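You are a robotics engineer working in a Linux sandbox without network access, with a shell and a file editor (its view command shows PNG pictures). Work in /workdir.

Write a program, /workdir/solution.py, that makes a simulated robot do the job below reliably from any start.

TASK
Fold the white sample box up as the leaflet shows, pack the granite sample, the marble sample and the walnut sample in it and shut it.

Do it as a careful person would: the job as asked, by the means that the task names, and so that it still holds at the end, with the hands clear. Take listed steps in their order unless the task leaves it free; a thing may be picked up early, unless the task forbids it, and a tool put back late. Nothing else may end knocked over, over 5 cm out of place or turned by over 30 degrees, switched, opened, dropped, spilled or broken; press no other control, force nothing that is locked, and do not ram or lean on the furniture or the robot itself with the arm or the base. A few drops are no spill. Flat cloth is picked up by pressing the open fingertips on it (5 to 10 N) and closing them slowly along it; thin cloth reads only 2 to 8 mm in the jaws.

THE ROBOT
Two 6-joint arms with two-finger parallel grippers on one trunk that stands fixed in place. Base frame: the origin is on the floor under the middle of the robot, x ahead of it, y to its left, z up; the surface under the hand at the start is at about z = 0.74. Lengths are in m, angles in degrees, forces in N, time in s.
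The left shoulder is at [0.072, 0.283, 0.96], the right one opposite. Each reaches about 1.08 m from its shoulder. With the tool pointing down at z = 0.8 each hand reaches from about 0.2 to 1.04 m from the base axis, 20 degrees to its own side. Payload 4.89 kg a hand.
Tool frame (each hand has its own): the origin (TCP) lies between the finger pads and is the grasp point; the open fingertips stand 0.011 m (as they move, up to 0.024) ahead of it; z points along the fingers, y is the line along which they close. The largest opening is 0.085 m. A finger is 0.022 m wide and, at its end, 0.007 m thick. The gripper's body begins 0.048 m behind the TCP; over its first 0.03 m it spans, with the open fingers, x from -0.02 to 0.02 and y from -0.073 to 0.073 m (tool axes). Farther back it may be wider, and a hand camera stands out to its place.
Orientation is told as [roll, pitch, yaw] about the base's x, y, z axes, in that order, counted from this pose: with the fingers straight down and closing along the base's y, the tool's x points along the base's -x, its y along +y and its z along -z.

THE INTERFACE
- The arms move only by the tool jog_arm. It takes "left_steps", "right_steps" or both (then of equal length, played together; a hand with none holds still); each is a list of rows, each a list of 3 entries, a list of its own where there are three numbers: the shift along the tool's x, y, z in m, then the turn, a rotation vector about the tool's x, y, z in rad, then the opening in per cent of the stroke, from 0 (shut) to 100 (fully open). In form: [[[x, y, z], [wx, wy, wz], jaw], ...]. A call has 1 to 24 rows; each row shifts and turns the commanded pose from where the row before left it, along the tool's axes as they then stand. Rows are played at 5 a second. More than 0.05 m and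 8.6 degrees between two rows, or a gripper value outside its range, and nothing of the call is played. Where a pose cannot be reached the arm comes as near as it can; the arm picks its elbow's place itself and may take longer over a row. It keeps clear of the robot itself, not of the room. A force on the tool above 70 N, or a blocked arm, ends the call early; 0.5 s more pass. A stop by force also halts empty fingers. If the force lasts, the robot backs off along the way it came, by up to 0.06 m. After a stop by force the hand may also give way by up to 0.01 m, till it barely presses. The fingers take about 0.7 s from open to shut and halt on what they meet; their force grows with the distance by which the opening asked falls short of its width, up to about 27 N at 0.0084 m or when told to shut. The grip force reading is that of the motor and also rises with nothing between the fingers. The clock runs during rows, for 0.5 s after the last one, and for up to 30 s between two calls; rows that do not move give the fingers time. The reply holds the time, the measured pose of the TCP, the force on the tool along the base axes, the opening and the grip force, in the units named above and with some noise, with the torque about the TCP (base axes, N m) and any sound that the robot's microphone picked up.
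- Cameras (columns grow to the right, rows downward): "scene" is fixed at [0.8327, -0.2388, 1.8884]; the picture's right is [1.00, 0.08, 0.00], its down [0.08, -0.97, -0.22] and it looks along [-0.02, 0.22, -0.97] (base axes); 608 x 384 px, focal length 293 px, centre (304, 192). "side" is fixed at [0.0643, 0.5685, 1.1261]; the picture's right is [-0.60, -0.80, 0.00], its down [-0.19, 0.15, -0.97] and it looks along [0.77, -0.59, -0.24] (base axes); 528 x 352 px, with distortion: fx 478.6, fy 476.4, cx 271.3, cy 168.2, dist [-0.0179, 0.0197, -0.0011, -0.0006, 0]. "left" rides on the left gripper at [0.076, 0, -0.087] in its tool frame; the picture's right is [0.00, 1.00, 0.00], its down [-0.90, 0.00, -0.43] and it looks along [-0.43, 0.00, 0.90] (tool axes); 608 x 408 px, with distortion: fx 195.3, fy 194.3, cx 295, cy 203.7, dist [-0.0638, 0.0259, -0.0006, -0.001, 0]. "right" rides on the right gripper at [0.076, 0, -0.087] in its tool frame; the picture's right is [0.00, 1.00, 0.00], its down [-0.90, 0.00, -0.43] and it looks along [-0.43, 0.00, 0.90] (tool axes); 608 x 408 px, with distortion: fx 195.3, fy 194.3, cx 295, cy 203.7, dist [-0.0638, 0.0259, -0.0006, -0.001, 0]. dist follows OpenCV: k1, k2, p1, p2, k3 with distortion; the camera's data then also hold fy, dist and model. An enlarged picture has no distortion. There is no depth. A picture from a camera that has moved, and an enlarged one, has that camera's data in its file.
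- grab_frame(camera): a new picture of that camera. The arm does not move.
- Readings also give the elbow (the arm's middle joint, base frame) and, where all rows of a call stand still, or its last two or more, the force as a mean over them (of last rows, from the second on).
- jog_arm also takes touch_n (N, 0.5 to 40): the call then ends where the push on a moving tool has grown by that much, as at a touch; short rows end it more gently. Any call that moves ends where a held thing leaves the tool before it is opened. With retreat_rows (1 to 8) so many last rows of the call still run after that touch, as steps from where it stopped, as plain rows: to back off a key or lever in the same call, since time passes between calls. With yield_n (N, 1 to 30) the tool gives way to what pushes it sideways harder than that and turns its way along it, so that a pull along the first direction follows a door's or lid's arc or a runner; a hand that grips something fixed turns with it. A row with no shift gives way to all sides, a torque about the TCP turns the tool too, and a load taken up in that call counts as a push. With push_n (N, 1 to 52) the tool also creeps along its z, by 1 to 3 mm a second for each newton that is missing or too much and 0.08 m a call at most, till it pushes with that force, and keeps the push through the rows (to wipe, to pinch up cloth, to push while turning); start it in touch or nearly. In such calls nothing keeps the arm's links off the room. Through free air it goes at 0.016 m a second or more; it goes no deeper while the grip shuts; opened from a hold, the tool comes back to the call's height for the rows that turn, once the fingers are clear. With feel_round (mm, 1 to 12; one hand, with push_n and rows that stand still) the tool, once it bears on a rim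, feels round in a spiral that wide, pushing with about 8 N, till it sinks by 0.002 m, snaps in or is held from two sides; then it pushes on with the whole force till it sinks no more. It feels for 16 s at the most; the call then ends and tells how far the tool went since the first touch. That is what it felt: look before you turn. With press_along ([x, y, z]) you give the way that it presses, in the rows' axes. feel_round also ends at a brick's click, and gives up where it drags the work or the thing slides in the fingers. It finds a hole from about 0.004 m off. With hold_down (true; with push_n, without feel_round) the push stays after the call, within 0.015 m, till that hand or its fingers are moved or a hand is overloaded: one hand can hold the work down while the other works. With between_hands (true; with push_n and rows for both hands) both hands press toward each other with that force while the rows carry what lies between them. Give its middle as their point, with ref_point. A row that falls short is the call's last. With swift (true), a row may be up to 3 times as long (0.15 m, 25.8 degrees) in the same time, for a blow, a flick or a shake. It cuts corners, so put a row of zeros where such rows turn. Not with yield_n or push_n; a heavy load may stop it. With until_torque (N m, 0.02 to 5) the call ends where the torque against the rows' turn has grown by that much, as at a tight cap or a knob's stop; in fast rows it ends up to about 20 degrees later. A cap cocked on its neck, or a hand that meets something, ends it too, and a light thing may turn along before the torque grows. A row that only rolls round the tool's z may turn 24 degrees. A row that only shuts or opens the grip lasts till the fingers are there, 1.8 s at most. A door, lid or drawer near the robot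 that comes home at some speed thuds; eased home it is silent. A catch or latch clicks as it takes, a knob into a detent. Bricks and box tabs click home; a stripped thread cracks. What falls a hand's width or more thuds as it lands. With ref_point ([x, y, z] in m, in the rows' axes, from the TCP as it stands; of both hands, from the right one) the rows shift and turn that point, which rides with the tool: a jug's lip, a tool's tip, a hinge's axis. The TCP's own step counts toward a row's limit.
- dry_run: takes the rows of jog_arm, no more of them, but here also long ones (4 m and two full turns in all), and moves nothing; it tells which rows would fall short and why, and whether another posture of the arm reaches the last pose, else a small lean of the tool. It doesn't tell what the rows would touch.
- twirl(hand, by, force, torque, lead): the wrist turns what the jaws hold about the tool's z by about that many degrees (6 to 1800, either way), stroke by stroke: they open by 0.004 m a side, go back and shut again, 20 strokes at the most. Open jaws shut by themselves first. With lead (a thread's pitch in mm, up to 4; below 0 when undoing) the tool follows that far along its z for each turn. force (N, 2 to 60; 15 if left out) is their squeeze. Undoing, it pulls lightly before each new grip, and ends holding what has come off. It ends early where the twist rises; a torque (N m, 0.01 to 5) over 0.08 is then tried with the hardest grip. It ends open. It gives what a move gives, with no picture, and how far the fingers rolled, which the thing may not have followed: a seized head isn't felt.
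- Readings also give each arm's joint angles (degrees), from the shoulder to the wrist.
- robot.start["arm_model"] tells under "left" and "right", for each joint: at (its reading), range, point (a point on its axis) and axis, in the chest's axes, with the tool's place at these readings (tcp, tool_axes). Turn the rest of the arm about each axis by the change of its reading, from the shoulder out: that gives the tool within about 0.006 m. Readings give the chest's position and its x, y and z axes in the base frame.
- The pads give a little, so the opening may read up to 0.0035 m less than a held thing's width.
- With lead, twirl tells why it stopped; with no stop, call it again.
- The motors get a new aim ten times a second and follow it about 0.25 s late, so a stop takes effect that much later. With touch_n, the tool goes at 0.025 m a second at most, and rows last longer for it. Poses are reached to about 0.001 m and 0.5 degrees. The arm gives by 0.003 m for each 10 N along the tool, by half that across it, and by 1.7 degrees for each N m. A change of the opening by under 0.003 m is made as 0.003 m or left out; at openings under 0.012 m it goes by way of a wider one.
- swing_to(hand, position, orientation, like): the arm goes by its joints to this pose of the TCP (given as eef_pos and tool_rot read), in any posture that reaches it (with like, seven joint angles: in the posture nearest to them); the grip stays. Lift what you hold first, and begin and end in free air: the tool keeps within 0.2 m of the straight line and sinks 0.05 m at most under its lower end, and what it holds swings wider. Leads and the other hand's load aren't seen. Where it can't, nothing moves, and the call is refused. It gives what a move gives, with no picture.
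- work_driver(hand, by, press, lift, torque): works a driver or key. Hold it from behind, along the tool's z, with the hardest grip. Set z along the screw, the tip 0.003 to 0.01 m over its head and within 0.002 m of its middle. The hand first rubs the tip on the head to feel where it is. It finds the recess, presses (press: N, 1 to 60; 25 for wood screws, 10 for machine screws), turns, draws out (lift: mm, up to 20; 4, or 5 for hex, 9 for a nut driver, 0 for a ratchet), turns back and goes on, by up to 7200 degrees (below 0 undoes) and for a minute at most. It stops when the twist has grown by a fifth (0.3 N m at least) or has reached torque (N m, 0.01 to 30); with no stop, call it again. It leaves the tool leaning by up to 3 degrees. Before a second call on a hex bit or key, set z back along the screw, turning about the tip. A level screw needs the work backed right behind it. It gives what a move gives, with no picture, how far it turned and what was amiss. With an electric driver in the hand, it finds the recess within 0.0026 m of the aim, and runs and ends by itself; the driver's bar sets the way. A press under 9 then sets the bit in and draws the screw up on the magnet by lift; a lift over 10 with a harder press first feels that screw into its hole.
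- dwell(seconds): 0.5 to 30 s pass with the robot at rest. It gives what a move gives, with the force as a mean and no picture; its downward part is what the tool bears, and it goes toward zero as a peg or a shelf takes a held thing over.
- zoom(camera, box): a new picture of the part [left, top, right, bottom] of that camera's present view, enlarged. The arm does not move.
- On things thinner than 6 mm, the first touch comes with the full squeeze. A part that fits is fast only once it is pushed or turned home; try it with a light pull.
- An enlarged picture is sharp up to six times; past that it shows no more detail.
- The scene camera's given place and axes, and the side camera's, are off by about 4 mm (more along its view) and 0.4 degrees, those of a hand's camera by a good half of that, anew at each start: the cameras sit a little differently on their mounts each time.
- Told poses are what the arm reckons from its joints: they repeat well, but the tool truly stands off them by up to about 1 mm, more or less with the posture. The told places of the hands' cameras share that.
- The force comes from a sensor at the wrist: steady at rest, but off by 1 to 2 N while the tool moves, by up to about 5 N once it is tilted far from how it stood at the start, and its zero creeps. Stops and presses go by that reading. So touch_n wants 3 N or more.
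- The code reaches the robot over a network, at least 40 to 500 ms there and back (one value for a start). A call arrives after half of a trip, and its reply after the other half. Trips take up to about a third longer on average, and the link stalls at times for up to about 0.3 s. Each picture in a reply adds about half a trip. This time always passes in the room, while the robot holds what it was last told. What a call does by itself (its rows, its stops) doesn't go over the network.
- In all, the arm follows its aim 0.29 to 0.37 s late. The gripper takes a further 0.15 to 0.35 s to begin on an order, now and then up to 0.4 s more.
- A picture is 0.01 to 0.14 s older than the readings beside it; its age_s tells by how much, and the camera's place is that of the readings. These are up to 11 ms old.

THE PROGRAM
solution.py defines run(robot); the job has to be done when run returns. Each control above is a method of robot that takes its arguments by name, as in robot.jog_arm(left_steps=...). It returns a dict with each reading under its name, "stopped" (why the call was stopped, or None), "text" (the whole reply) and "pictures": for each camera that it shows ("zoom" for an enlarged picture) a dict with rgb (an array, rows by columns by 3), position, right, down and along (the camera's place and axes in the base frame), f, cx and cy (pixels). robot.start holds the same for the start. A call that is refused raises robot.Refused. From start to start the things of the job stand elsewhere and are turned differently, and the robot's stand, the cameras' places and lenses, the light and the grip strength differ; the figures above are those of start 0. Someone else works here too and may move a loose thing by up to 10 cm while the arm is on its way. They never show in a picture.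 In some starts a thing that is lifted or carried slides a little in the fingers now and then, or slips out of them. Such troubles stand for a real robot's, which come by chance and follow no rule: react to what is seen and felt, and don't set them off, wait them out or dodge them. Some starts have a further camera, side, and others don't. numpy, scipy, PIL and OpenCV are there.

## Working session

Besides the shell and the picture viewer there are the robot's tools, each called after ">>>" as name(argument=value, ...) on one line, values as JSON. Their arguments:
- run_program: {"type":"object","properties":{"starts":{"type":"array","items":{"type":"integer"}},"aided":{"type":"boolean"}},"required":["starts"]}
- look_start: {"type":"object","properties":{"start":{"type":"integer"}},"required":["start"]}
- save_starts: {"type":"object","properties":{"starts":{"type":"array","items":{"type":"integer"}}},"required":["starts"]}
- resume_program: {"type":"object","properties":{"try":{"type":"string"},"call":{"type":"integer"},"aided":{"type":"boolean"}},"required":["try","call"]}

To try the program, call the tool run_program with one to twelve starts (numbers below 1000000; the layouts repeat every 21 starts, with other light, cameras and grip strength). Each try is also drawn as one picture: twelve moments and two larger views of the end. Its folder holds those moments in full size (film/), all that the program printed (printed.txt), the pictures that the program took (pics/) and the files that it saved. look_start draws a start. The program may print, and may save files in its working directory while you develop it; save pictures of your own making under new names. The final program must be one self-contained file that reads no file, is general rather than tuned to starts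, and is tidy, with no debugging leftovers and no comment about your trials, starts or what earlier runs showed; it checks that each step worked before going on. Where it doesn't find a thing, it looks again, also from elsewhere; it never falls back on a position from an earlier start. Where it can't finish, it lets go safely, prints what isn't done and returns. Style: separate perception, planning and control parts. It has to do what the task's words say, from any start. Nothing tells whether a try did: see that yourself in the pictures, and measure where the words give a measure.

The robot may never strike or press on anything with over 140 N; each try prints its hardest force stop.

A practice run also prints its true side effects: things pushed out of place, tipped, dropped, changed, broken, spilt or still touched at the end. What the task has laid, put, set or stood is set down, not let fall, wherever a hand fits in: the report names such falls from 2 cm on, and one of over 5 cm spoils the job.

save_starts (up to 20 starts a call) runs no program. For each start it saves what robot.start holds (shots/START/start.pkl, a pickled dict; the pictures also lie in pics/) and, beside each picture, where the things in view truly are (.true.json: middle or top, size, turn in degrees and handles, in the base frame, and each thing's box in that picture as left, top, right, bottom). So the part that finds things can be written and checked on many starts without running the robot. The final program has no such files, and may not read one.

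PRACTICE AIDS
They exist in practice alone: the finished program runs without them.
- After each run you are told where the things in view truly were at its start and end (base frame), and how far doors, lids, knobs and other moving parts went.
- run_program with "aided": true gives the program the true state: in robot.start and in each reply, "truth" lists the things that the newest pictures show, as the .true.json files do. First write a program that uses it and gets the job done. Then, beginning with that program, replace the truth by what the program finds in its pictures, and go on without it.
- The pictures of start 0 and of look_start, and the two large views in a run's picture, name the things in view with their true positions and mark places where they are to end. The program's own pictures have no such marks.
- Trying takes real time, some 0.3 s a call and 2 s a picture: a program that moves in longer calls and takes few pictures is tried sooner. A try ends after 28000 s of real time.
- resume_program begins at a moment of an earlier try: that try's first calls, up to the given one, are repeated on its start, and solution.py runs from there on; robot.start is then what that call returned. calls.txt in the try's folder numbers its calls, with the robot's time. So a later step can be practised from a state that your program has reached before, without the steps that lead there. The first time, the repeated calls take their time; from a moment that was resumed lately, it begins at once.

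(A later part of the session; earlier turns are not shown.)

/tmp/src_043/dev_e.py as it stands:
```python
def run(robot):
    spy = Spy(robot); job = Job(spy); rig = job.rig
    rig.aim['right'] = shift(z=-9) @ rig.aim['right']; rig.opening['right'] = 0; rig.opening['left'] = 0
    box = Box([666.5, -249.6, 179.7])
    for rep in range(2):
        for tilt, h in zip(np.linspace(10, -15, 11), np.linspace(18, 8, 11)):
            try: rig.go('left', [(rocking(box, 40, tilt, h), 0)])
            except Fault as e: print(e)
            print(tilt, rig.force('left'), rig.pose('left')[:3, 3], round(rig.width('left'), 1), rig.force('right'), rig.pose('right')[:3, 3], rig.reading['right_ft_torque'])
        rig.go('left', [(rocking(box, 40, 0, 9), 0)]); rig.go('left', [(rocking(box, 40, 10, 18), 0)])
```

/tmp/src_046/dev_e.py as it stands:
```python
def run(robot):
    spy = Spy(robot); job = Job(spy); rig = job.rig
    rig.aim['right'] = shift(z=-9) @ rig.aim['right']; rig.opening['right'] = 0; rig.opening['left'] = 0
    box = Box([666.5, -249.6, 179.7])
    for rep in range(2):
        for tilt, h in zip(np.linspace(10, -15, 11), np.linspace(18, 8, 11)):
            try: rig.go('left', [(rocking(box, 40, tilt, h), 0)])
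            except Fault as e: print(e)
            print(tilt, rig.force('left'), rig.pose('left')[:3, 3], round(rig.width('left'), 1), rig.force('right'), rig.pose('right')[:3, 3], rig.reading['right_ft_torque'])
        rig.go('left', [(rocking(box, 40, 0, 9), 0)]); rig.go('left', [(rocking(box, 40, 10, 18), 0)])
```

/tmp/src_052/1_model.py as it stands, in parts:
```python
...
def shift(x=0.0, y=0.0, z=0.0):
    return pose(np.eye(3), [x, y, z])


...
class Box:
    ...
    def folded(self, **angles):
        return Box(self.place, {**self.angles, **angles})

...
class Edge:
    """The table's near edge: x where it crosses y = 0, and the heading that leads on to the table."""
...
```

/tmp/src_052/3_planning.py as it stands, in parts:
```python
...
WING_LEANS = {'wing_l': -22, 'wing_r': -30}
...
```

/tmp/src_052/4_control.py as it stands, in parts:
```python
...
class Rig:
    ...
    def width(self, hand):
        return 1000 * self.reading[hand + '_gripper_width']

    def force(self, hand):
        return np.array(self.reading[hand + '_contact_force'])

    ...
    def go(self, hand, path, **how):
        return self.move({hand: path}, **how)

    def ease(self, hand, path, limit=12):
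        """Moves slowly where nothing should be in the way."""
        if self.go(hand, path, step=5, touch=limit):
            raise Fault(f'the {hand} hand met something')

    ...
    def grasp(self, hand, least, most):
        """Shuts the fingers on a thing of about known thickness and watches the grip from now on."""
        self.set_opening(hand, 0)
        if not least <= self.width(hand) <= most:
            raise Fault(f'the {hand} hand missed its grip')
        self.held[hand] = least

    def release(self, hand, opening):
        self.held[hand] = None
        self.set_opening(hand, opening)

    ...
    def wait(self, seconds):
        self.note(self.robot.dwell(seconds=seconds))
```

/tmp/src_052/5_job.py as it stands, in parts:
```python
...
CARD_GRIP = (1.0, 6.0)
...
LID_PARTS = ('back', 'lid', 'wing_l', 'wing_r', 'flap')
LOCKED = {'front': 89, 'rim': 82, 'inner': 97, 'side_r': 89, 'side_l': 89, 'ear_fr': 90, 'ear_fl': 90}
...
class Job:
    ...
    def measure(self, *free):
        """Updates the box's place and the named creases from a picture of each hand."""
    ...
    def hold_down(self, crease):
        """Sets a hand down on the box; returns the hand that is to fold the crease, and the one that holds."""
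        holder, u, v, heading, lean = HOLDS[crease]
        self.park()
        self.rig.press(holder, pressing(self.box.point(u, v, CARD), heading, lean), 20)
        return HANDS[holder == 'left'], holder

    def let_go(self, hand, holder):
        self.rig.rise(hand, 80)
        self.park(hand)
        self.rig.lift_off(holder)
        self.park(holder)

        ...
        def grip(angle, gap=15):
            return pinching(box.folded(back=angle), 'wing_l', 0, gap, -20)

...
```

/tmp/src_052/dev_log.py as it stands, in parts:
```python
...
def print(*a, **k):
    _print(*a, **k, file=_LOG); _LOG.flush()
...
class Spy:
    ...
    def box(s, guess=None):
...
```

```bash
cd /workdir && cat src/dev_spy.py src/dev_log.py src/dev_truth.py && ls runs | tail -40 && cat fake.py | head -80
```

```text
def run(robot):
    spy = Spy(robot); job = Job(spy); G = globals(); O = {k: G[k] for k in ('fit_box', 'find_samples', 'calibrate', 'find_edge', 'sample_shift', 'refine')}; Q = [0]
    aided = bool(robot.start.get('truth')); last = {}
    def tb():
        b = spy.box() if aided else None
        return b
    def refine(*a):
        r = O['refine'](*a); Q[0] = r[2]; return r
    def calibrate(views, blank):
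        b = O['calibrate'](views, blank); T = tb()
        print('  blank', b and b.place, f'q{Q[0]:.2f}', 'err', b and T and wrap(b.place - T.place))
        if spy.pics: spy.dump('survey' if len(views) == 2 else 'box', box=T and (T.place, T.angles), samples=spy.samples(), guess=(blank.place, blank.angles), free=())
        return b
    def find_edge(*a):
        e = O['find_edge'](*a); print('  edge', round(e.x, 1), round(e.heading, 1)); return e
    def fit_box(views, guess, free):
        b = O['fit_box'](views, guess, free); T = spy.box(guess) if aided else None
        bad = b and T and {n: f'{b.angles[n]:.0f}/{T.angles[n]:.0f}' for n in CREASES if abs(b.angles[n] - T.angles[n]) > (4 if n in free else 8)}
        print(f'  box {spy.n} t={spy.t}', b and b.place, f'q{Q[0]:.2f}', 'err', b and T and wrap(b.place - T.place), (T or b) and spy.changed(T or b), bad or '', 'TILT %s' % spy.T['white sample box']['tilt'] if aided and spy.T['white sample box']['tilt'] > 1 else '', 'JUMP %s' % wrap(b.place - guess.place) if b and norm((b.place - guess.place)[:2]) > 15 else '')
        spy.dump('box', guess=(guess.place, guess.angles), free=free, box=T and (T.place, T.angles), samples=spy.samples(), fit=b and (b.place, b.angles)); return b
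    def find_samples(views, box, edge):
        S = O['find_samples'](views, box, edge); T = spy.samples()
        print(f'  samples {spy.n}', ' '.join(f"{k[:3]}{p.round()}" + (f" e{wrap(p - T[k], 180).round()}" if k in T else '') for k, p in S.items()), [f'MOVED {k} {wrap(T[k] - last[k], 360).round()}' for k in T if k in last and k not in job.packed and norm((T[k] - last[k])[:2]) > 5] or '')
        last.update(T)
        if spy.pics: spy.dump('samples', box=(box.place, box.angles), samples=T)
        return S
    def sample_shift(view, place):
        s = O['sample_shift'](view, place); print('  shift', s, 'width', job.rig.width('left')); spy.dump('grip', place=place, samples=spy.samples(), width=job.rig.width('left')); return s
    G.update(refine=refine, calibrate=calibrate, find_edge=find_edge, fit_box=fit_box, find_samples=find_samples, sample_shift=sample_shift)
    steps = job.steps()
    def wrapstep(what, step, creases):
        def f():
            print(f'== {what} call {spy.n} t={spy.t}')
            try: return step()
            except job.troubles as e:
                print('FAULT', spy.n, spy.t, [l.strip().split(', ')[-1][3:] + l.split('line')[1].split(',')[0] for l in traceback.format_exc().split('\n') if ', in ' in l][1:], {h: (job.rig.pose(h)[:3, 3].round(), job.rig.force(h), job.rig.width(h)) for h in HANDS}); raise
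        return what, f, creases
    job.steps = lambda: [wrapstep(*s) for s in steps[FIRST:LAST]]
    if FIRST:
        job.edge = Edge(600., 0.); spy.grab_frame(camera='scene'); job.box = spy.box()
        job.samples = {n: p for n, p in spy.samples().items() if np.abs(apply(inv(job.box.pose), [p[0], p[1], 750])[:2]).max() > 100}
        job.packed = [n for n in SAMPLES if n not in job.samples]
        for h, (e, w, t) in CAMERAS.items(): c = job.cameras[h]; c.error, c.white, c.table = np.array(e), np.array(w), np.array(t)
    job.run()
    print('CAMERAS =', {h: tuple(np.round(np.float64(x), 3).tolist() for x in (c.error, c.white, c.table)) for h, c in job.cameras.items() if c.white is not None})
    if aided:
        spy.grab_frame(camera='scene'); b = spy.box()
        print('END t', spy.t, b.place, {k: round(v) for k, v in b.angles.items()}, {n: np.append(apply(inv(b.pose), 1000 * np.array(spy.T[n + ' sample']['centre'])), wrap(p[2] - b.place[2], 180)).round() for n, p in spy.samples().items()})


# ================= dev only
import pickle, traceback, time as _time
np.set_printoptions(precision=1, suppress=True, linewidth=200)
_TR = open('trace.txt', 'w'); _LOG = open('log.txt', 'w'); _print = print
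def print(*a, **k):
    _print(*a, **k, file=_LOG); _LOG.flush()
_NAMES = {'right side':'side_r','left side':'side_l','right front ear':'ear_fr','left front ear':'ear_fl','right back ear':'ear_br','left back ear':'ear_bl','front wall':'front','wall top':'rim','inner wall':'inner','back wall':'back','lid':'lid','right lid wing':'wing_r','left lid wing':'wing_l','lid flap':'flap'}
class Spy:
    def __init__(s, robot):
        s.r = robot; s.start = robot.start; s.Refused = robot.Refused; s.T = {}; s.n = 0; s.t = 0; s.pics = []; s.take(robot.start); s.shown = {}; s.stamp = {}
    def take(s, r):
        s.t = r.get('time', s.t)
        for t in r.get('truth') or []:
            n = t['name'].replace('white sample box ', ''); s.T[_NAMES.get(n, n)] = dict(t, t=s.t)
        if 'left_eef_pos' in r and r.get('text'):
            for l in r['text'].split('\n'):
                if not l.startswith(('time','left_','right_','chest','left joints allow','right joints allow','taken')) and 'as much as was asked' not in l and 'so far' not in l and 'left the tool' not in l and 'push on the tool had grown' not in l and 'touch' not in l: print('   NOTE', s.n, s.t, l[:170])
        return r
    def __getattr__(s, k):
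        def f(**kw):
            r = getattr(s.r, k)(**kw); s.n += 1; s.take(r)
            if k in ('grab_frame', 'zoom') and kw['camera'] in HANDS:
                p = dict(r['pictures']['zoom' if k == 'zoom' else kw['camera']]); p['png'] = cv2.imencode('.png', p.pop('rgb'))[1]; p['hand'] = kw['camera']; s.pics.append(p)
            if k in ('jog_arm', 'dwell'):
                fr = __import__('sys')._getframe(); w = []
                while fr:
                    if isinstance(fr.f_locals.get('self'), Job): w.append(f'{fr.f_code.co_name}:{fr.f_lineno}')
                    fr = fr.f_back
                _TR.write(f"{s.n} {s.t} {w[:1]} " + ' '.join(f"{h[0]}{'*' if h + '_steps' in kw else ' '} p={1000 * np.array(r[h + '_eef_pos'])} F={np.array(r[h + '_contact_force'])} w={1000 * r[h + '_gripper_width']:.1f}/{r[h + '_grip_force']:.0f}" for h in HANDS) + f" {(r['stopped'] or '')[11:62]}\n"); _TR.flush()
            if k == 'dry_run' and 'short' in r['text']: print('   DRY', r['text'][:150])
            return r
        return f
    def box(s, guess=None):
        b = s.T.get('white sample box')
        if b is None: return None
        c = 1000 * np.array(b['centre']); yaw = b['yaw']; num = den = 0
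        a = {k: s.T[k]['now'] for k in CREASES if k in s.T and s.T[k]['t'] > s.t - 3}
        for k in ('front', 'back', 'side_r', 'side_l'):
            if k in a and 'pivot' in s.T[k]:
                d = 1000 * np.array(s.T[k]['pivot']) - c; num += wrap(bearing(d) - bearing(CREASES[k][2]) - yaw); den += 1
        return Box([c[0], c[1], (yaw + num / (den + 1)) % 360], {**(guess.angles if guess else {}), **a})
    def samples(s):
        return {n: np.array([*(1000 * np.array(s.T[n + ' sample']['centre'][:2])), s.T[n + ' sample']['yaw'] + 90]) for n in SAMPLES if n + ' sample' in s.T}
    def changed(s, b):
        c = {k: v for k, v in b.angles.items() if abs(v - s.shown.get(k, 0)) > 1.5}; s.shown.update(c)
        return ' '.join(f'{k}={v:.0f}' for k, v in c.items())
    def dump(s, kind, **kw):
        with open('data.pkl', 'ab') as f: pickle.dump(dict(kind=kind, n=s.n, pics=s.pics, truth=s.T, t=s.t, **kw), f)
        s.pics = []
FIRST, LAST = 0, 99
class TruthEyes(Eyes):
    def table_edge(s, views): return Edge(600., 0.)
    def find_blank(s, views):
        b = s.robot.box(); print('blank', b.place); s.robot.dump('survey', box=(b.place, b.angles), samples=s.robot.samples()); return b
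    def find_samples(s, views, box, edge):
        S = {n: p for n, p in s.robot.samples().items() if np.abs(apply(inv(box.pose), [p[0], p[1], 750])[:2]).max() > 100}
        print('samples', S)
        if s.robot.pics: s.robot.dump('samples', box=(box.place, box.angles), samples=s.robot.samples())
        return S
    def fit_sample(s, views, name, place):
        p = s.robot.samples()[name]; print('sample', name, p); s.robot.dump('sample', name=name, guess=place, samples=s.robot.samples()); return p
    def fit_box(s, views, guess, free):
        b = s.robot.box(guess); print(f'  box {s.robot.n} t={s.robot.t}', b.place, 'tilt', s.robot.T['white sample box']['tilt'], s.robot.changed(b))
        s.robot.dump('box', guess=(guess.place, guess.angles), free=free, box=(b.place, b.angles), samples=s.robot.samples()); return b
def run(robot):
    spy = Spy(robot); job = Job(spy); job.eyes = TruthEyes(spy); _logged(job, spy)
    try:
        if FIRST:
            job.edge = Edge(600., 0.); spy.grab_frame(camera='scene'); job.box = spy.box(); job.samples = job.eyes.find_samples([], job.box, None)
            job.packed = [n for n in SAMPLES if n not in job.samples]
        job.run()
    except Fault as e:
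        print('FAULT', e, spy.n, spy.t, [l.strip() for l in traceback.format_exc().split('\n') if ', in ' in l][2:5])
        for h in HANDS: print(h, job.rig.pose(h)[:3, 3], job.rig.force(h), job.rig.width(h))
        spy.grab_frame(camera='scene'); b = spy.box(); print(b.place, spy.T['white sample box']['tilt'], spy.changed(b), spy.samples())
040_start2
041_start2
042_start2
043_start0
043_start1
043_start3
043_start4
043_start5
043_start6
044_start6
045_start6
046_start10
046_start12
046_start13
046_start14
046_start19
046_start2
046_start4
046_start5
046_start6
046_start7
046_start8
046_start9
047_start9
048_start9
049_start9
050_start9
051_start7
052_start20
052_start21
052_start22
052_start24
052_start25
052_start32
052_start34
052_start36
052_start37
052_start38
052_start39
052_start40
import sys,os,pickle,json,glob
os.chdir('/tmp'); L={}; exec(open('/workdir/lib1.py').read(),L)
exec(''.join(open(f).read() for f in sorted(glob.glob('/workdir/src/[1-5]_*.py'))))
np.set_printoptions(precision=0,suppress=True,linewidth=200)
class Fake:
    Refused=KeyError
    def __init__(s,n):
        s.start=pickle.load(open(f'/workdir/shots/{n}/start.pkl','rb')); s.arm={h:L['Arm'](s.start,h) for h in HANDS}; s.q={h:s.arm[h].q0.copy() for h in HANDS}
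        s.T={h:L['T4'](L['toR'](s.start[h+'_tool_rot']),s.start[h+'_eef_pos']) for h in HANDS}; s.w={h:.085 for h in HANDS}; s.t=0; s.calls=0; s.bad=set(); s.touch=False; s.ext={}
    def where(s):
        f=sys._getframe(); o=[]
        while f:
            if isinstance(f.f_locals.get('self'),Job): o.append(f'{f.f_code.co_name}:{f.f_lineno}')
            f=f.f_back
        return o[:2]
    def play(s,kw,dry=False):
        bad=False
        for h in HANDS:
            T,q=s.T[h],s.q[h]
            for r in kw.get(h+'_steps',[]):
                if not dry: assert norm(r[0])<=.0501 and norm(r[1])<=np.radians(8.6),r
                for k in range(n:=8 if dry else 1):
                    Q=T@L['T4'](Rotation.from_rotvec(np.array(r[1])*(k+1)/n).as_matrix(),np.array(r[0])*(k+1)/n); q1,e=s.arm[h].ik(Q,q); jump=np.abs(q1-q).max(); q=q1
                    if e>0.001 or (jump>30 and not dry) or q[2]<(3 if dry else float(os.environ.get('QMIN',8))):
                        bad=True
                        if not dry and (k_:=(h,str(s.where()))) not in s.bad: s.bad.add(k_); print('  BAD',k_,round(e*1000),q,Q[:3,3]*1000)
                T=Q
                if not dry: s.w[h]=r[2]*.00085; s.t+=.2
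            if not dry: s.T[h],s.q[h]=T,q
        return bad
    def reply(s,stopped=None):
        r=dict(text='',stopped=stopped,time=s.t)
        for h in HANDS: r.update({h+'_eef_pos':s.T[h][:3,3],h+'_tool_rot':L['toRPY'](s.T[h][:3,:3]),h+'_gripper_width':s.w[h],h+'_contact_force':[0,0,5]})
        return r
    def jog_arm(s,**kw):
        s.play(kw); s.t+=.7; s.calls+=1; r=s.reply('touch' if kw.get('touch_n')==5 else None)
        if kw.get('touch_n')==5:
            for h in HANDS:
                if h+'_steps' in kw: s.T[h][2,3]+=.008
            r=s.reply('touch')
        r['text']='heard: click'; return r
    def dry_run(s,**kw): return dict(text='short' if s.play(kw,True) else '')
    def dwell(s,seconds): s.t+=seconds; return s.reply()
class World:
    def __init__(s,n):
        s.T={}
        for f in glob.glob(f'/workdir/shots/{n}/pics/*.true.json'): s.T.update({t['name']:t for t in json.load(open(f))['things']})
        s.S={n:np.array([*(1000*np.array(s.T[n+' sample']['centre'][:2])),s.T[n+' sample']['yaw']+90]) for n in SAMPLES}; s.n=0
def find_edge(*a): return Edge(float(os.environ.get('EDGE',650 if n in (4,5,19) else 600)),0.)
def find_blank(v): b=W.T['white sample box']; return Box([1000*b['centre'][0],1000*b['centre'][1],b['yaw']%360])
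def calibrate(v,b): return b
def find_samples(*a): return {n:p for n,p in W.S.items() if n not in j.packed}
def sample_shift(*a): return 0
def fit_box(v,g,f): return g.moved(g.place+eval(os.environ.get('ERR','0'))) if g.angles['side_r']<1 and g.place[0]<700 else g
def picture(s,h): W.n+=1
Job.picture=picture
def grasp(s,h,a,b): s.set_opening(h,0)
Rig.grasp=grasp
_slide=Job.slide_sample
def slide(s,name):
    w=next(slides(s.samples[name],s.obstacles(name),s.edge),None); print('  slide',name,s.samples[name],w); _slide(s,name); W.S[name]=W.S[name]+w
Job.slide_sample=slide
_route=route_blank
def route_blank(box,goal,S,edge):
    r=_route(box,goal,S,edge); ob=np.vstack([sample_outline(p) for p in S]); print('  route',len(r),'clear',round(clearance(footprint(box),ob)),round(min(clearance(footprint(box.moved(p)),ob) for p in r))); return r
_ct=Job.crease_tuck
def ct(s,name,hand,grip):
    if name=='flap': print('  flap',hand,grip.args[2:])
    _ct(s,name,hand,grip)
Job.crease_tuck=ct
if __name__=='__main__':
    for n in map(int,sys.argv[2:]):
        r=Fake(n); W=World(n); j=Job(r); print('start',n)
        st=j.steps()
        if sys.argv[1]=='ends':
            def jump():
                j.bring_to_edge(folding_place(j.samples.values(),j.edge)); j.box=Box([730,-180,90],dict.fromkeys(CREASES,88)).folded(back=30,lid=3)
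            st=[st[0],('x',jump,None)]+st[11:14]; j.steps=lambda:st
        if sys.argv[1]=='views':
            def views():
```

```bash
cd /workdir && ls runs/052_start20 runs/046_start2; for r in runs/046_start* ; do echo $r $(grep -o 'wing_[lr]=[0-9]*' $r/log.txt | tr '\n' ' ') $(grep -o 'flap=[0-9]*' $r/log.txt | tr '\n' ' ') $(grep -m1 'raise_sides' $r/trace.txt | head -0) $(grep 'crease_tuck' $r/trace.txt | grep -o 'w=[0-9.]*/[0-9]*' | sort -t/ -k2 -n | tail -1); done; grep '^==' runs/046_start2/log.txt; sed -n 180,232p runs/052_start20/trace.txt | cut -c1-230
```

```text
runs/046_start2:
calls.txt
data.pkl
film
film.png
log.txt
pics
printed.txt
solution.py
trace.txt

runs/052_start20:
calls.txt
data.pkl
film
film.png
log.txt
pics
printed.txt
solution.py
trace.txt
runs/046_start10 wing_l=86 wing_r=86 wing_r=88 flap=87 w=3.9/36
runs/046_start12 wing_l=86 wing_r=86 wing_r=87 flap=87 w=4.4/25
runs/046_start13 wing_l=86 wing_r=86 wing_r=87 flap=87 flap=89 w=3.5/40
runs/046_start14 wing_l=86 wing_r=86 wing_r=87 flap=85 flap=89 w=4.0/26
runs/046_start19 wing_l=86 wing_r=85 wing_r=87 wing_l=88 flap=85 flap=88 w=4.5/21
runs/046_start2 wing_l=85 wing_r=84 wing_r=87 wing_l=88 flap=86 flap=89 w=5.1/17
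runs/046_start4 wing_l=86 wing_r=86 flap=85 flap=87 w=3.6/40
runs/046_start5 wing_l=87 wing_r=86 wing_r=88 flap=87 w=3.2/37
runs/046_start6 wing_l=86 wing_r=86 wing_r=88 flap=87 w=4.0/34
runs/046_start7 wing_l=85 wing_r=84 wing_r=87 wing_l=88 flap=87 flap=89 w=4.8/19
runs/046_start8 wing_l=87 wing_r=86 flap=86 flap=88 w=3.5/36
runs/046_start9 wing_l=87 wing_r=86 wing_r=87 flap=87 flap=89 w=3.7/38
== find the things call 0 t=0.0
== raise the side walls call 7 t=8.1
== fold the right front ear in call 47 t=133.2
== fold the left front ear in call 68 t=197.9
== roll the front wall over call 88 t=259.0
== fold the right back ear in call 122 t=334.5
== fold the left back ear in call 143 t=394.4
== raise the back wall call 164 t=456.7
== fold the left wing up call 195 t=545.6
== fold the right wing up call 217 t=607.3
== fold the flap up call 238 t=668.5
== pack the granite sample call 252 t=711.0
== pack the marble sample call 266 t=738.3
== pack the walnut sample call 280 t=763.0
== shut the box call 303 t=808.7
204 643.5 ['park:1131'] l* p=[ 420.8  680.5 1050.1] F=[-0.5 -0.9 -0.9] w=0.0/12 r  p=[ 500.3 -549.8 1051.5] F=[-0.5  0.4  0.3] w=34.1/0 
205 648.5 ['look:1120'] l* p=[ 546.8  -53.2 1046.4] F=[ 1.2 -0.8  0.3] w=85.3/0 r* p=[ 580.9 -197.6 1029.5] F=[0.6 0.1 0.7] w=85.3/0 
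208 655.1 ['park:1131'] l* p=[ 420.8  680.6 1050.4] F=[ 0.4 -1.  -0.7] w=85.3/0 r* p=[ 500.4 -549.3 1051.4] F=[-0.1  0.5  0.3] w=85.3/0 
209 659.7 ['hold_down:1180'] l  p=[ 420.8  680.7 1050.2] F=[ 0.1 -1.5 -0.6] w=85.3/0 r* p=[ 797.8 -221.1  822. ] F=[1.9 0.7 1. ] w=0.0/17 
210 663.6 ['hold_down:1180'] l  p=[ 420.8  680.7 1050.2] F=[-0.2 -1.4 -0.7] w=85.3/0 r* p=[ 798.2 -221.   768.9] F=[1.7 1.8 1.4] w=0.0/11 row 16 (right hand): the force on the tool changed 
211 665.0 ['hold_down:1180'] l  p=[ 420.3  680.9 1050.4] F=[ 0.  -1.3 -0.6] w=85.3/0 r* p=[ 798.1 -221.1  768.4] F=[-4.   2.5 18. ] w=0.0/11 
212 669.7 ['crease_tuck:1394'] l* p=[546.7  30.8 830. ] F=[ 4.1 -1.   1.4] w=68.1/0 r  p=[ 798.2 -221.2  768.4] F=[-3.8  2.6 18.2] w=0.0/11 
213 672.3 ['crease_tuck:1395'] l* p=[540.5 -11.  829.8] F=[ 3.2 -1.1  1.5] w=68.1/0 r  p=[ 798.2 -221.2  768.4] F=[-3.5  2.7 17.9] w=0.0/11 
214 674.6 ['crease_tuck:1396'] l* p=[540.7 -10.9 829.3] F=[ 3.4 -2.4  1.5] w=2.9/16 r  p=[ 798.3 -221.2  768.4] F=[-3.4  2.3 17.8] w=0.0/11 
215 680.1 ['crease_tuck:1397'] l* p=[542.3 -82.3 846. ] F=[-1.   4.7 -2.6] w=4.7/18 r  p=[ 799.4 -221.2  769.4] F=[-0.4  2.6 19.2] w=0.0/11 
216 690.8 ['crease_tuck:1399'] l  p=[542.2 -82.4 845.5] F=[-0.4  4.1 -3.3] w=4.7/18 r  p=[ 799.5 -221.7  769.4] F=[ 0.2  1.7 18.6] w=0.0/11 
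217 693.4 ['crease_tuck:1400'] l* p=[557.1 -52.  860.6] F=[ 2.3 -1.7 -2.4] w=2.9/16 r  p=[ 799.  -221.8  768.4] F=[-1.   0.2 16.9] w=0.0/11 
218 695.3 ['crease_tuck:1401'] l* p=[556.8 -52.  861. ] F=[-0.6 -0.6  0. ] w=34.1/0 r  p=[ 799.  -221.8  768.4] F=[-0.7  0.5 16.9] w=0.0/11 
219 696.5 ['crease_tuck:1402'] l* p=[597.6 -57.  920.5] F=[-0.1 -0.9 -0.7] w=34.1/0 r  p=[ 799.  -221.8  768.4] F=[-0.3  0.4 17.1] w=0.0/12 
220 697.8 ['let_go:1184'] l* p=[ 597.1  -56.4 1001. ] F=[-0.1 -0.7 -0.4] w=34.1/0 r  p=[ 799.  -221.8  768.4] F=[-0.3  0.3 16.5] w=0.0/11 
221 703.6 ['park:1131'] l* p=[ 419.8  680.7 1050.9] F=[-0.1 -1.1  0.3] w=34.1/0 r  p=[ 799.1 -221.8  768.4] F=[-0.1  0.6 16.7] w=0.0/11 
222 704.9 ['let_go:1186'] l  p=[ 420.3  680.7 1050.7] F=[-0.5 -0.8  0.1] w=34.1/0 r* p=[ 798.1 -221.3  780.3] F=[2.5 1.  0.4] w=0.0/17 
223 706.4 ['let_go:1186'] l  p=[ 420.3  680.6 1050.7] F=[-0.3 -0.3  0.4] w=34.1/0 r* p=[ 797.7 -221.   880.4] F=[1.4 1.2 0.6] w=0.0/17 
224 709.7 ['park:1131'] l  p=[ 420.8  680.3 1050.4] F=[-0.4  0.1 -0.3] w=34.1/0 r* p=[ 498.3 -548.5 1050.1] F=[-0.5  0.7  0.3] w=0.0/17 
225 715.7 ['look:1120'] l* p=[ 547.5  -51.7 1047.5] F=[ 0.6 -0.6  0.8] w=85.3/0 r* p=[ 582.1 -195.8 1028.3] F=[0.9 0.5 0.5] w=85.3/0 
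228 722.0 ['park:1131'] l* p=[ 420.   681.3 1051.1] F=[ 0.  -0.4 -0.5] w=85.3/0 r* p=[ 498.5 -548.7 1049.9] F=[-0.3  0.7  0.2] w=85.3/0 
231 727.7 ['crease_tuck:1394'] l* p=[ 388.5 -105.   916. ] F=[ 1.9 -1.1  0.5] w=68.1/0 r  p=[ 498.4 -549.  1049.9] F=[0.5 0.1 0.3] w=85.3/0 
232 730.4 ['crease_tuck:1395'] l* p=[ 423.3 -109.9  892.2] F=[ 2.4 -1.   0.8] w=68.1/0 r  p=[ 498.4 -548.9 1049.9] F=[0.2 0.2 0.2] w=85.3/0 
233 732.7 ['crease_tuck:1396'] l* p=[ 423.2 -109.9  892.1] F=[ 2.4 -1.1  0.8] w=3.1/16 r  p=[ 498.4 -548.9 1049.9] F=[0.1 0.2 0.3] w=85.3/0 
234 738.2 ['crease_tuck:1397'] l* p=[ 491.7 -120.5  869.7] F=[ 7.5 -2.8  5.7] w=3.1/17 r  p=[ 498.4 -548.9 1049.9] F=[0.2 0.1 0.3] w=85.3/0 
235 749.0 ['crease_tuck:1399'] l  p=[ 491.  -120.5  869.5] F=[ 6.7 -2.5  4.4] w=3.1/16 r  p=[ 498.3 -548.9 1049.9] F=[ 0.2  0.5 -0.1] w=85.3/0 
236 751.5 ['crease_tuck:1400'] l* p=[ 473.1 -117.2  901.4] F=[ 3.6 -2.   1.2] w=2.9/16 r  p=[ 498.4 -548.8 1049.9] F=[ 0.2 -0.1  0.1] w=85.3/0 
237 753.3 ['crease_tuck:1401'] l* p=[ 473.2 -117.2  901.6] F=[ 3.5 -1.7  1.2] w=34.1/0 r  p=[ 498.4 -548.9 1049.9] F=[ 0.2 -0.1  0.4] w=85.3/0 
238 754.6 ['crease_tuck:1402'] l* p=[ 512.1 -122.3  961.8] F=[ 2.1 -2.6  1.4] w=34.1/0 r  p=[ 498.4 -548.8 1049.9] F=[0.1 0.1 0.1] w=85.3/0 
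239 755.9 ['crease_flap:1417'] l* p=[ 512.1 -122.2 1042.4] F=[ 2.8 -2.9  0.6] w=34.1/0 r  p=[ 498.4 -548.8 1049.9] F=[0.  0.1 0.1] w=85.3/0 
240 761.3 ['look:1120'] l* p=[ 549.2  -50.3 1047.6] F=[ 0.7 -1.1  0.7] w=85.3/0 r* p=[ 583.2 -194.3 1028.3] F=[1.3 0.2 0.9] w=85.3/0 
243 766.1 ['park:1131'] l  p=[ 549.2  -50.3 1047.6] F=[ 1.  -1.1  0.6] w=85.3/0 r* p=[ 498.7 -548.8 1050.1] F=[0.  0.2 0.2] w=85.3/0 
244 769.0 ['look:1120'] l* p=[ 796.6  146.6 1089.3] F=[ 0.1 -0.6  0.2] w=85.3/0 r  p=[ 498.9 -548.7 1050.2] F=[ 0.3  0.4 -0.1] w=85.3/0 
247 773.9 ['look:1120'] l* p=[688.  234.1 865.6] F=[ 1.6 -1.3  0.1] w=85.3/0 r  p=[ 498.8 -548.7 1050.2] F=[0.1 0.3 0.1] w=85.3/0 
249 776.6 ['take_sample:1475'] l* p=[683.5 217.6 797.8] F=[ 0.7 -1.7  0.1] w=69.9/0 r  p=[ 498.8 -548.8 1050.2] F=[0.  0.7 0.3] w=85.3/0 
250 778.8 ['take_sample:1476'] l* p=[681.2 210.4 769.4] F=[ 0.9 -1.6  0.2] w=69.9/0 r  p=[ 498.8 -548.7 1050.2] F=[0.3 0.  0.2] w=85.3/0 
251 781.4 ['take_sample:1477'] l* p=[681.1 210.5 769.3] F=[ 1.2 -1.3  0.2] w=45.2/20 r  p=[ 498.8 -548.7 1050.2] F=[0.1 0.5 0.1] w=85.3/0 
253 786.6 ['carry:1485'] l* p=[ 769.8 -192.6  829.2] F=[ 0.3 -0.4 -2.7] w=45.2/21 r  p=[ 498.8 -549.  1050.1] F=[-0.5  0.4  0. ] w=85.3/0 
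254 790.2 ['carry:1486'] l* p=[ 770.1 -192.2  772.3] F=[-0.4 -0.3 -2.1] w=45.2/20 r  p=[ 498.8 -548.7 1050.2] F=[-0.4  0.3 -0.1] w=85.3/0 row 13 (left hand): the force on the tool changed b
255 791.2 ['carry:1486'] l  p=[ 770.3 -192.2  772.5] F=[-0.3  0.  -2.6] w=45.2/21 r* p=[ 499.6 -550.  1050.1] F=[ 0.1  0.7 -0.8] w=85.3/0 
256 792.9 ['pack:1503'] l* p=[ 770.2 -192.2  772.5] F=[-0.2  0.3 -0.3] w=56.7/0 r  p=[ 499.5 -549.9 1050.2] F=[ 0.1  1.  -0.5] w=85.3/0 
257 794.4 ['pack:1505'] l* p=[ 770.7 -192.4  862.8] F=[-0.1  0.1 -0.8] w=56.7/0 r  p=[ 499.5 -549.9 1050.2] F=[ 0.3  1.1 -0.6] w=85.3/0 
258 795.5 ['park:1131'] l  p=[ 770.8 -192.4  862.6] F=[-0.2 -0.2 -0.9] w=56.7/0 r* p=[ 499.5 -549.9 1050.2] F=[ 0.2  0.9 -0.4] w=85.3/0 
259 798.9 ['look:1120'] l* p=[ 796.9  143.8 1088.1] F=[-0.3 -0.6 -0.5] w=85.3/0 r  p=[ 499.9 -550.  1049.9] F=[ 0.3  0.6 -0.4] w=85.3/0 
262 802.7 ['look:1120'] l* p=[782.6 204.5 864.3] F=[ 0.5 -0.7  0.1] w=85.3/0 r  p=[ 499.8 -550.  1049.9] F=[-0.1  0.9 -0.3] w=85.3/0 
264 805.3 ['take_sample:1475'] l* p=[797.8 197.7 797.2] F=[ 0.  -0.8 -0.5] w=70.5/0 r  p=[ 499.8 -550.  1049.9] F=[ 0.4  0.6 -0.2] w=85.3/0 
265 807.3 ['take_sample:1476'] l* p=[804.7 193.8 767.7] F=[-0.3 -0.7  0.4] w=70.5/0 r  p=[ 499.8 -550.1 1049.9] F=[ 0.3  0.8 -0.4] w=85.3/0 
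266 809.7 ['take_sample:1477'] l* p=[804.7 194.  767.6] F=[-0.7 -0.7  1.2] w=45.2/21 r  p=[ 499.8 -550.  1049.9] F=[ 0.4  0.7 -0.3] w=85.3/0 
268 814.3 ['carry:1485'] l* p=[ 777.7 -126.6  827.5] F=[-0.3  0.3 -3. ] w=45.2/21 r  p=[ 499.8 -550.2 1049.9] F=[0.3 0.3 0.2] w=85.3/0 
269 817.7 ['carry:1486'] l* p=[ 778.1 -127.   770.8] F=[ 0.   0.  -1.2] w=45.2/21 r  p=[ 499.8 -550.1 1049.9] F=[0.4 0.9 0.2] w=85.3/0 row 13 (left hand): the force on the tool changed b
270 819.4 ['pack:1503'] l* p=[ 778.1 -127.   770.8] F=[0.  0.3 0.4] w=56.7/0 r  p=[ 499.8 -550.1 1049.9] F=[0.6 0.8 0.7] w=85.3/0 
271 820.8 ['pack:1505'] l* p=[ 777.9 -127.   861.1] F=[ 0.3 -0.7 -1.3] w=56.7/0 r  p=[ 499.8 -550.  1049.9] F=[0.4 0.6 0.2] w=85.3/0 
272 821.9 ['park:1131'] l  p=[ 777.9 -127.   861. ] F=[ 0.3 -0.7 -1.3] w=56.7/0 r* p=[ 499.8 -550.  1049.9] F=[0.6 0.6 0.3] w=85.3/0 
```

```bash
cd /workdir && sed -n 80,120p fake.py; cat mke.sh; cat src/dev_e.py; grep '^CAMERAS' runs/052_start20/log.txt | cut -c1-300; cat runs/052_start20/log.txt | cut -c1-220 | tail -50
```

```text
            def views():
                for p in table_views(): j.look(p)
                j.park('right')
                for p in sample_views(): j.look({'left':p})
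                for t in ([850,-60,740],[850,-340,740],[665,-310,740],[665,-250,740],[600,-180,780]):
                    for k,p in enumerate(box_views(np.array(t))): r.bad=set(); print(t,k); j.look(p)
                j.box=Box([700,-200,165],dict(side_r=85,side_l=85)); j.edge=Edge(600,0); j.slide_tray(np.array([665,-250,180.]),(5,5,5))
            j.steps=lambda:[('v',views,None)]
        j.run()
        print('  t',round(r.t),'calls',r.calls,'pics',W.n)
#!/bin/bash
# mke.sh RUN [devfile]
cd /workdir; cat src/[1-5]_*.py src/dev_log.py ${2:-src/dev_e.py} > solution.py; grep '^CAMERAS' runs/$1/log.txt >> solution.py; python3 -m py_compile solution.py
import os, random
def setup(robot):
    spy = Spy(robot); job = Job(spy)
    job.edge = Edge(EDGE, 0.); spy.grab_frame(camera='scene'); job.box = spy.box().folded(**LOCKED, ear_br=85, ear_bl=85, back=32, lid=0, wing_l=86, wing_r=86, flap=86); job.rig.clicks = 2
    for h, (e, w, t) in CAMERAS.items(): c = job.cameras[h]; c.error, c.white, c.table = np.array(e), np.array(w), np.array(t)
    job.measure(*LID_PARTS); spy.pics = []
    job.packed = [n for n, p in spy.samples().items() if np.abs(apply(inv(job.box.pose), [p[0], p[1], 750])[:2]).max() < 100]
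    job.samples = {n: p for n, p in spy.samples().items() if n not in job.packed}
    return spy, job
def state(spy, name):
    t = spy.T[name + ' sample']; b = spy.box()
    if t['t'] < spy.t - 20: return name[:3] + ' stale'
    return f"{name[:3]} uvz {apply(inv(b.pose), 1000 * np.array(t['centre'])).round()} yaw {wrap(t['yaw'] + 90 - b.place[2], 180):.0f} tilt {t['tilt']} top {1000 * t['foot_top_z'][1] - 740:.0f} box {b.place.round()}"
def run(robot):
    spy, job = setup(robot); rnd = random.Random(os.urandom(4)); G = globals(); real = G.get('find_stray'); left = dict(DROPS)
    yaw0 = [0.]
    def find_stray(view, box, name, *a):
        T = spy.samples()[name].copy(); tilt = spy.T[name + ' sample']['tilt']
        if tilt > 50: T[2] = yaw0[0]
        p = real(view, box, name, *a) if real and REAL else T
        print('    stray', spy.n, state(spy, name), 'seen', None if p is None else (apply(inv(box.pose), [*p[:2], 0])[:2].round(), round(wrap(p[2] - box.place[2], 180))), [state(spy, n)[:32] for n in job.packed])
        spy.pics = spy.pics[-1:]
        if not REAL:
            spy.zoom(camera='right', box=[145, 10, 445, 211]); job.look({'right': shift(y=-80) @ overhead_view(box)})
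        spy.dump('stray', name=name, box=(box.place, box.angles), cams=CAMERAS, packed=list(job.packed), place=T, found=p)
        if spy.n > BUDGET: raise KeyboardInterrupt
        return p
    G['find_stray'] = find_stray
    def log(k):
        f = getattr(job, k)
        def g(*a):
            r = f(*a); print('     ', k, [np.round(x) for x in a[1:]][-2 + (k != 'lift_out'):], r); return r
        setattr(job, k, g)
    td = job.rig.touch_down; job.rig.touch_down = lambda *a: (r := td(*a), print('      raised', round(r)))[0]; log('drag_stray'); log('lift_out')
    carry = job.carry
    def dropping(grip, put):
        name = next(n for n in SAMPLES if n not in job.packed)
        if left[name] and in_tray(job.box, put[:3, 3]):
            left[name] -= 1; rig = job.rig
            a, b = shift(z=60) @ grip, shift(z=57) @ put; rig.go('left', a, step=25)
            track = [p for p, _ in rig._track('left', b, 2, 8)]; want = rnd.uniform(*SPAN); uv = lambda p: apply(inv(job.box.pose), apply(p, [0, 0, 15]))[:2]
            there = min(track, key=lambda p: abs(np.abs(uv(p)).max() - want))
            yaw0[0] = bearing(there[:3, 1]) + 90; rig.go('left', there, step=25); rig.release('left', 72); print('DROP', name, uv(there).round()); raise Fault('dropped')
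        return carry(grip, put)
    job.carry = dropping; G['ATTEMPTS'] = 12
    for what, step, creases in job.steps()[11 + len(job.packed):]:
        print('==', what, spy.n)
        try:
            if not job.attempt(what, step, creases): print('FAILED'); break
        except KeyboardInterrupt: print('BUDGET'); break
    spy.grab_frame(camera='scene'); print('END', [state(spy, n) for n in SAMPLES])
EDGE = 600.; DROPS = dict(granite=2, marble=2, walnut=3); SPAN = (70, 112); REAL = True; BUDGET = 600
CAMERAS = {'left': ([-1.303, 0.256, 3.053, -0.039, -0.073, -0.05], [147.15, 150.394, 149.973], [65.721, 75.305, 70.818]), 'right': ([-0.137, -1.353, 3.497, 0.205, 0.074, 0.013], [161.211, 165.056, 166.127], [72.578, 83.758, 79.651])}
  box 288 t=852.1 [ 748.  -167.8   82.8] q0.80 err None    
FAULT 298 881.7 ['shut 1579', 'ease 1040'] {'left': (array([ 421.,  680., 1052.]), array([-0.5, -0.8, -0.4]), 85.3), 'right': (array([ 820., -208.,  858.]), array([-2. ,  1.3,  4.2]), 30.700000000000003)}
Trying to shut the box: the right hand met something.
   NOTE 302 888.7 right hand out of reach, approached as far as the arm can: row 3 (row 3: joint 3 at its end (1 is at the shoulder); short by 0.02 m and 0.0 degrees)
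  box 306 t=897.4 None q0.24 err None None   
  box 309 t=903.4 None q0.53 err None None   
  box 312 t=909.5 None q0.31 err None None   
Trying to shut the box: the box is not in sight.
  box 318 t=925.3 None q0.22 err None None   
  box 321 t=931.0 None q0.55 err None None   
  box 324 t=937.3 None q0.30 err None None   
Trying to shut the box: the box is not in sight.
  box 330 t=953.0 None q0.22 err None None   
  box 333 t=958.8 [ 889.8 -154.1  110. ] q0.58 err None back=100 lid=80 wing_r=70 wing_l=41   JUMP [141.8  13.7  27.2]
== shut the box call 333 t=958.8
  box 336 t=964.4 None q0.33 err None None   
  box 339 t=970.4 [ 888.  -153.8  110.2] q0.61 err None back=102 lid=77 wing_r=76 wing_l=80   
   NOTE 341 983.4 right hand out of reach, approached as far as the arm can: row 16 (row 16: joint 3 at its end (1 is at the shoulder); short by 0.024 m and 2.0 degrees)
FAULT 341 983.4 ['shut 1566', 'turn_lid_to_robot 1366', 'slide_tray 1283', 'take_tray 1270', 'go 1035', 'move 1020'] {'left': (array([ 424.,  680., 1048.]), array([ 0.1, -1.2,  0.1]), 85.3), 'right': (array([ 934., -160.
Trying to shut the box: a pose was out of reach.
   NOTE 344 987.8 right hand out of reach, approached as far as the arm can: row 2 (row 2: joint 3 at its end (1 is at the shoulder); short by 0.015 m and 0.0 degrees)
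   NOTE 345 988.9 right hand out of reach, approached as far as the arm can: row 1 (row 1: joint 3 at its end (1 is at the shoulder); short by 0.025 m and 0.0 degrees)
  box 349 t=998.4 None q0.55 err None None   
  box 352 t=1004.5 [ 884.7 -147.2  106.6] q0.59 err None    
== shut the box call 352 t=1004.5
  box 355 t=1010.3 None q0.52 err None None   
  box 358 t=1016.1 [ 884.8 -147.4  106.6] q0.61 err None    
   NOTE 360 1029.2 right hand out of reach, approached as far as the arm can: row 16 (row 16: joint 3 at its end (1 is at the shoulder); short by 0.021 m and 2.0 degrees)
FAULT 360 1029.2 ['shut 1566', 'turn_lid_to_robot 1366', 'slide_tray 1283', 'take_tray 1270', 'go 1035', 'move 1020'] {'left': (array([ 426.,  680., 1048.]), array([ 0.1, -1.2, -0.5]), 85.3), 'right': (array([ 935., -158
Trying to shut the box: a pose was out of reach.
   NOTE 363 1033.7 right hand out of reach, approached as far as the arm can: row 2 (row 2: joint 3 at its end (1 is at the shoulder); short by 0.015 m and 0.0 degrees)
   NOTE 364 1034.7 right hand out of reach, approached as far as the arm can: row 1 (row 1: joint 3 at its end (1 is at the shoulder); short by 0.025 m and 0.0 degrees)
  box 368 t=1044.4 [ 885.3 -147.1  106.3] q0.32 err None back=5 lid=75 wing_r=-13 wing_l=77 flap=-2   
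== shut the box call 368 t=1044.4
  box 371 t=1049.5 [ 884.9 -147.   106.4] q0.58 err None lid=77 wing_l=85 flap=-10   
   NOTE 373 1062.7 right hand out of reach, approached as far as the arm can: row 16 (row 16: joint 3 at its end (1 is at the shoulder); short by 0.022 m and 2.0 degrees)
FAULT 373 1062.7 ['shut 1566', 'turn_lid_to_robot 1366', 'slide_tray 1283', 'take_tray 1270', 'go 1035', 'move 1020'] {'left': (array([ 426.,  680., 1047.]), array([-0.1, -1. ,  0.1]), 85.3), 'right': (array([ 934., -158
Trying to shut the box: a pose was out of reach.
   NOTE 376 1066.8 right hand out of reach, approached as far as the arm can: row 2 (row 2: joint 3 at its end (1 is at the shoulder); short by 0.015 m and 0.0 degrees)
   NOTE 377 1067.9 right hand out of reach, approached as far as the arm can: row 1 (row 1: joint 3 at its end (1 is at the shoulder); short by 0.025 m and 0.0 degrees)
  box 381 t=1077.8 [ 885.  -146.9  106.3] q0.61 err None back=7 wing_r=-17 wing_l=75 flap=-22   
== shut the box call 381 t=1077.8
  box 384 t=1083.3 [ 885.1 -147.3  106.4] q0.60 err None    
   NOTE 386 1096.2 right hand out of reach, approached as far as the arm can: row 16 (row 16: joint 3 at its end (1 is at the shoulder); short by 0.022 m and 2.0 degrees)
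FAULT 386 1096.2 ['shut 1566', 'turn_lid_to_robot 1366', 'slide_tray 1283', 'take_tray 1270', 'go 1035', 'move 1020'] {'left': (array([ 426.,  681., 1047.]), array([ 0. , -0.6, -0.6]), 85.3), 'right': (array([ 935., -158
Trying to shut the box: a pose was out of reach.
   NOTE 389 1100.7 right hand out of reach, approached as far as the arm can: row 2 (row 2: joint 3 at its end (1 is at the shoulder); short by 0.015 m and 0.0 degrees)
   NOTE 390 1101.9 right hand out of reach, approached as far as the arm can: row 1 (row 1: joint 3 at its end (1 is at the shoulder); short by 0.025 m and 0.0 degrees)
Not done: shut the box.
CAMERAS = {'left': ([-1.303, 0.256, 3.053, -0.039, -0.073, -0.05], [147.15, 150.394, 149.973], [65.721, 75.305, 70.818]), 'right': ([-0.137, -1.353, 3.497, 0.205, 0.074, 0.013], [161.211, 165.056, 166.127], [72.578, 83.7
```

```bash
cd /workdir && cat > src/dev_w.py <<'EOF'
def run(robot):
    spy = Spy(robot); job = Job(spy); rig = job.rig
    job.edge = Edge(EDGE, 0.); spy.grab_frame(camera='scene'); job.box = spy.box().folded(**LOCKED); rig.clicks = 2
    for h, (e, w, t) in CAMERAS.items(): c = job.cameras[h]; c.error, c.white, c.table = np.array(e), np.array(w), np.array(t)
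    job.measure(*LID_PARTS); spy.pics = []
    def show(tag, name, hand):
        spy.grab_frame(camera='scene'); T = spy.T; r = rig.reading
        print(tag, name, f"now={T[name]['now']:.1f} (age {spy.t - T[name]['t']:.0f})", 'back', T['back']['now'], 'lid', T['lid']['now'], 'tilt', T['white sample box']['tilt'], 'F', rig.force(hand), 'M', [round(x, 3) for x in r[hand + '_ft_torque']], 'w', round(rig.width(hand), 1), r[hand + '_grip_force'], spy.box().place)
    print(job.box.place, job.box.angles)
    for name, gap, angles in PLAN:
        hand, holder = job.hold_down(name); rest = job.box.angles[name]
        grip0 = partial(tuck_pinch, job.box, name, WING_LEANS[name], 1); grip = lambda a, g=gap: grip0(a, g)
        rig.go(hand, [(shift(z=40) @ grip(rest, 90), 68), grip(rest, 60)]); rig.ease(hand, grip(rest)); rig.grasp(hand, *CARD_GRIP)
        show('grasp', name, hand); last = rest
        try:
            for a, hold in angles:
                rig.go(hand, [grip(x) for x in np.linspace(last, a, int(abs(a - last) / 6.5) + 2)[1:]]); last = a
                show(f'cmd {a}', name, hand)
                for s in hold: rig.wait(s); show(f'  +{s}s', name, hand)
        except Fault as e: print('FAULT', e)
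        rig.go(hand, [grip(x) for x in np.linspace(last, 92, 9)[1:]]); rig.release(hand, 34); rig.go(hand, grip(92, 90))
        show('released', name, hand); job.let_go(hand, holder); show('later', name, hand); job.measure(*LID_PARTS); print('seen', job.box.angles[name])
EDGE = 600.
PLAN = [('wing_l', 17, [(100, []), (130, []), (150, [10]), (157, []), (164, [10])]), ('wing_r', 22, [(100, []), (130, []), (150, [10]), (157, []), (164, [10])])]
EOF
./mke.sh 052_start20 src/dev_w.py; grep edge runs/052_start20/log.txt; sed -n 184,190p runs/052_start20/calls.txt | cut -c1-150
```

```text
  edge 601.6 -0.2
184 580.4 s jog_arm
185 580.6 s grab_frame
186 580.9 s grab_frame
187 586.8 s jog_arm
188 593.5 s jog_arm
189 594.6 s jog_arm
190 598.3 s jog_arm
```

>>> resume_program(try="052_start20", call=186, aided=true)

```text
start 20: the program ran to its end; ended at 756 s after 77 calls; force stops 0; side effects: none; picture: runs/053_start20/film.png
truly, at the start (base frame, m): white sample box middle [0.811, -0.077, 0.741], turned -164.0 degrees; granite sample middle [0.678, 0.202, 0.75], turned -16.0 degrees; white sample box inside top [0.812, -0.078, 0.743], turned -164.0 degrees; marble sample middle [0.81, 0.19, 0.75], turned -116.0 degrees; walnut sample middle [0.953, 0.276, 0.75], turned -150.0 degrees; white sample box right back ear middle [0.732, -0.227, 0.741], turned to 0.0 degrees (shut 90.0, open 0.0); white sample box right side middle [0.698, -0.11, 0.741], turned to 0.0 degrees (shut 90.0, open 0.0); white sample box right lid wing middle [0.775, -0.342, 0.741], turned to 0.0 degrees (shut 90.0, open 0.0); white sample box back wall middle [0.846, -0.195, 0.741], turned to -0.0 degrees (shut 90.0, open 0.0); white sample box right front ear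 middle [0.663, 0.011, 0.741], turned to 0.0 degrees (shut 90.0, open 0.0); white sample box lid middle [0.879, -0.308, 0.741], turned to 0.0 degrees (shut 90.0, open 0.0); white sample box inner wall middle [0.763, 0.089, 0.741], turned to 0.0 degrees (shut 90.0, open 0.0); white sample box wall top middle [0.769, 0.066, 0.741], turned to 0.0 degrees (shut 90.0, open 0.0)
truly, at the end (base frame, m): white sample box middle [0.748, -0.173, 0.741], turned 82.0 degrees; granite sample middle [0.678, 0.202, 0.75], turned -16.0 degrees; white sample box inside top [0.747, -0.173, 0.743], turned 82.0 degrees; marble sample middle [0.81, 0.19, 0.75], turned -116.0 degrees; walnut sample middle [0.953, 0.276, 0.75], turned -150.0 degrees; white sample box left lid wing middle [0.516, -0.234, 0.821], turned to 85.4 degrees (shut 90.0, open 0.0); white sample box right lid wing middle [0.542, -0.049, 0.821], turned to 84.1 degrees (shut 90.0, open 0.0); white sample box lid middle [0.524, -0.141, 0.804], turned to -2.0 degrees (shut 90.0, open 0.0); white sample box lid flap middle [0.423, -0.126, 0.854], turned to 0.0 degrees (shut 90.0, open 0.0); white sample box left back ear middle [0.639, -0.23, 0.763], turned to 86.3 degrees (shut 90.0, open 0.0); white sample box back wall middle [0.629, -0.156, 0.752], turned to 28.1 degrees (shut 90.0, open 0.0); white sample box right back ear middle [0.66, -0.087, 0.763], turned to 86.9 degrees (shut 90.0, open 0.0); white sample box left side middle [0.735, -0.268, 0.763], turned to 90.6 degrees (shut 90.0, open 0.0); white sample box right side middle [0.762, -0.077, 0.763], turned to 89.9 degrees (shut 90.0, open 0.0); white sample box wall top middle [0.846, -0.187, 0.785], turned to 80.8 degrees (shut 90.0, open 0.0); white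 sample box inner wall middle [0.842, -0.186, 0.764], turned to 98.1 degrees (shut 90.0, open 0.0)
truly, parts that move: white sample box right back ear turns from 90 (shut) to 0 (open) degrees: 0 at the start, -10.6 to 146.2 on the way, 86.9 at the end; white sample box right side turns from 90 (shut) to 0 (open) degrees: 0 at the start, -0.9 to 139.5 on the way, 89.9 at the end; white sample box right lid wing turns from 90 (shut) to 0 (open) degrees: 0 at the start, 0 to 142.5 on the way, 84.1 at the end; white sample box back wall turns from 90 (shut) to 0 (open) degrees: -0 at the start, -0.7 to 87 on the way, 28.1 at the end; white sample box right front ear turns from 90 (shut) to 0 (open) degrees: 0 at the start, -10.6 to 145.6 on the way, 89.5 at the end; white sample box lid turns from 90 (shut) to 0 (open) degrees: 0 at the start, -8 to 5 on the way, -2 at the end; white sample box inner wall turns from 90 (shut) to 0 (open) degrees: 0 at the start, 0 to 109.9 on the way, 98.1 at the end; white sample box wall top turns from 90 (shut) to 0 (open) degrees: 0 at the start, -0.1 to 98.2 on the way, 80.8 at the end
```

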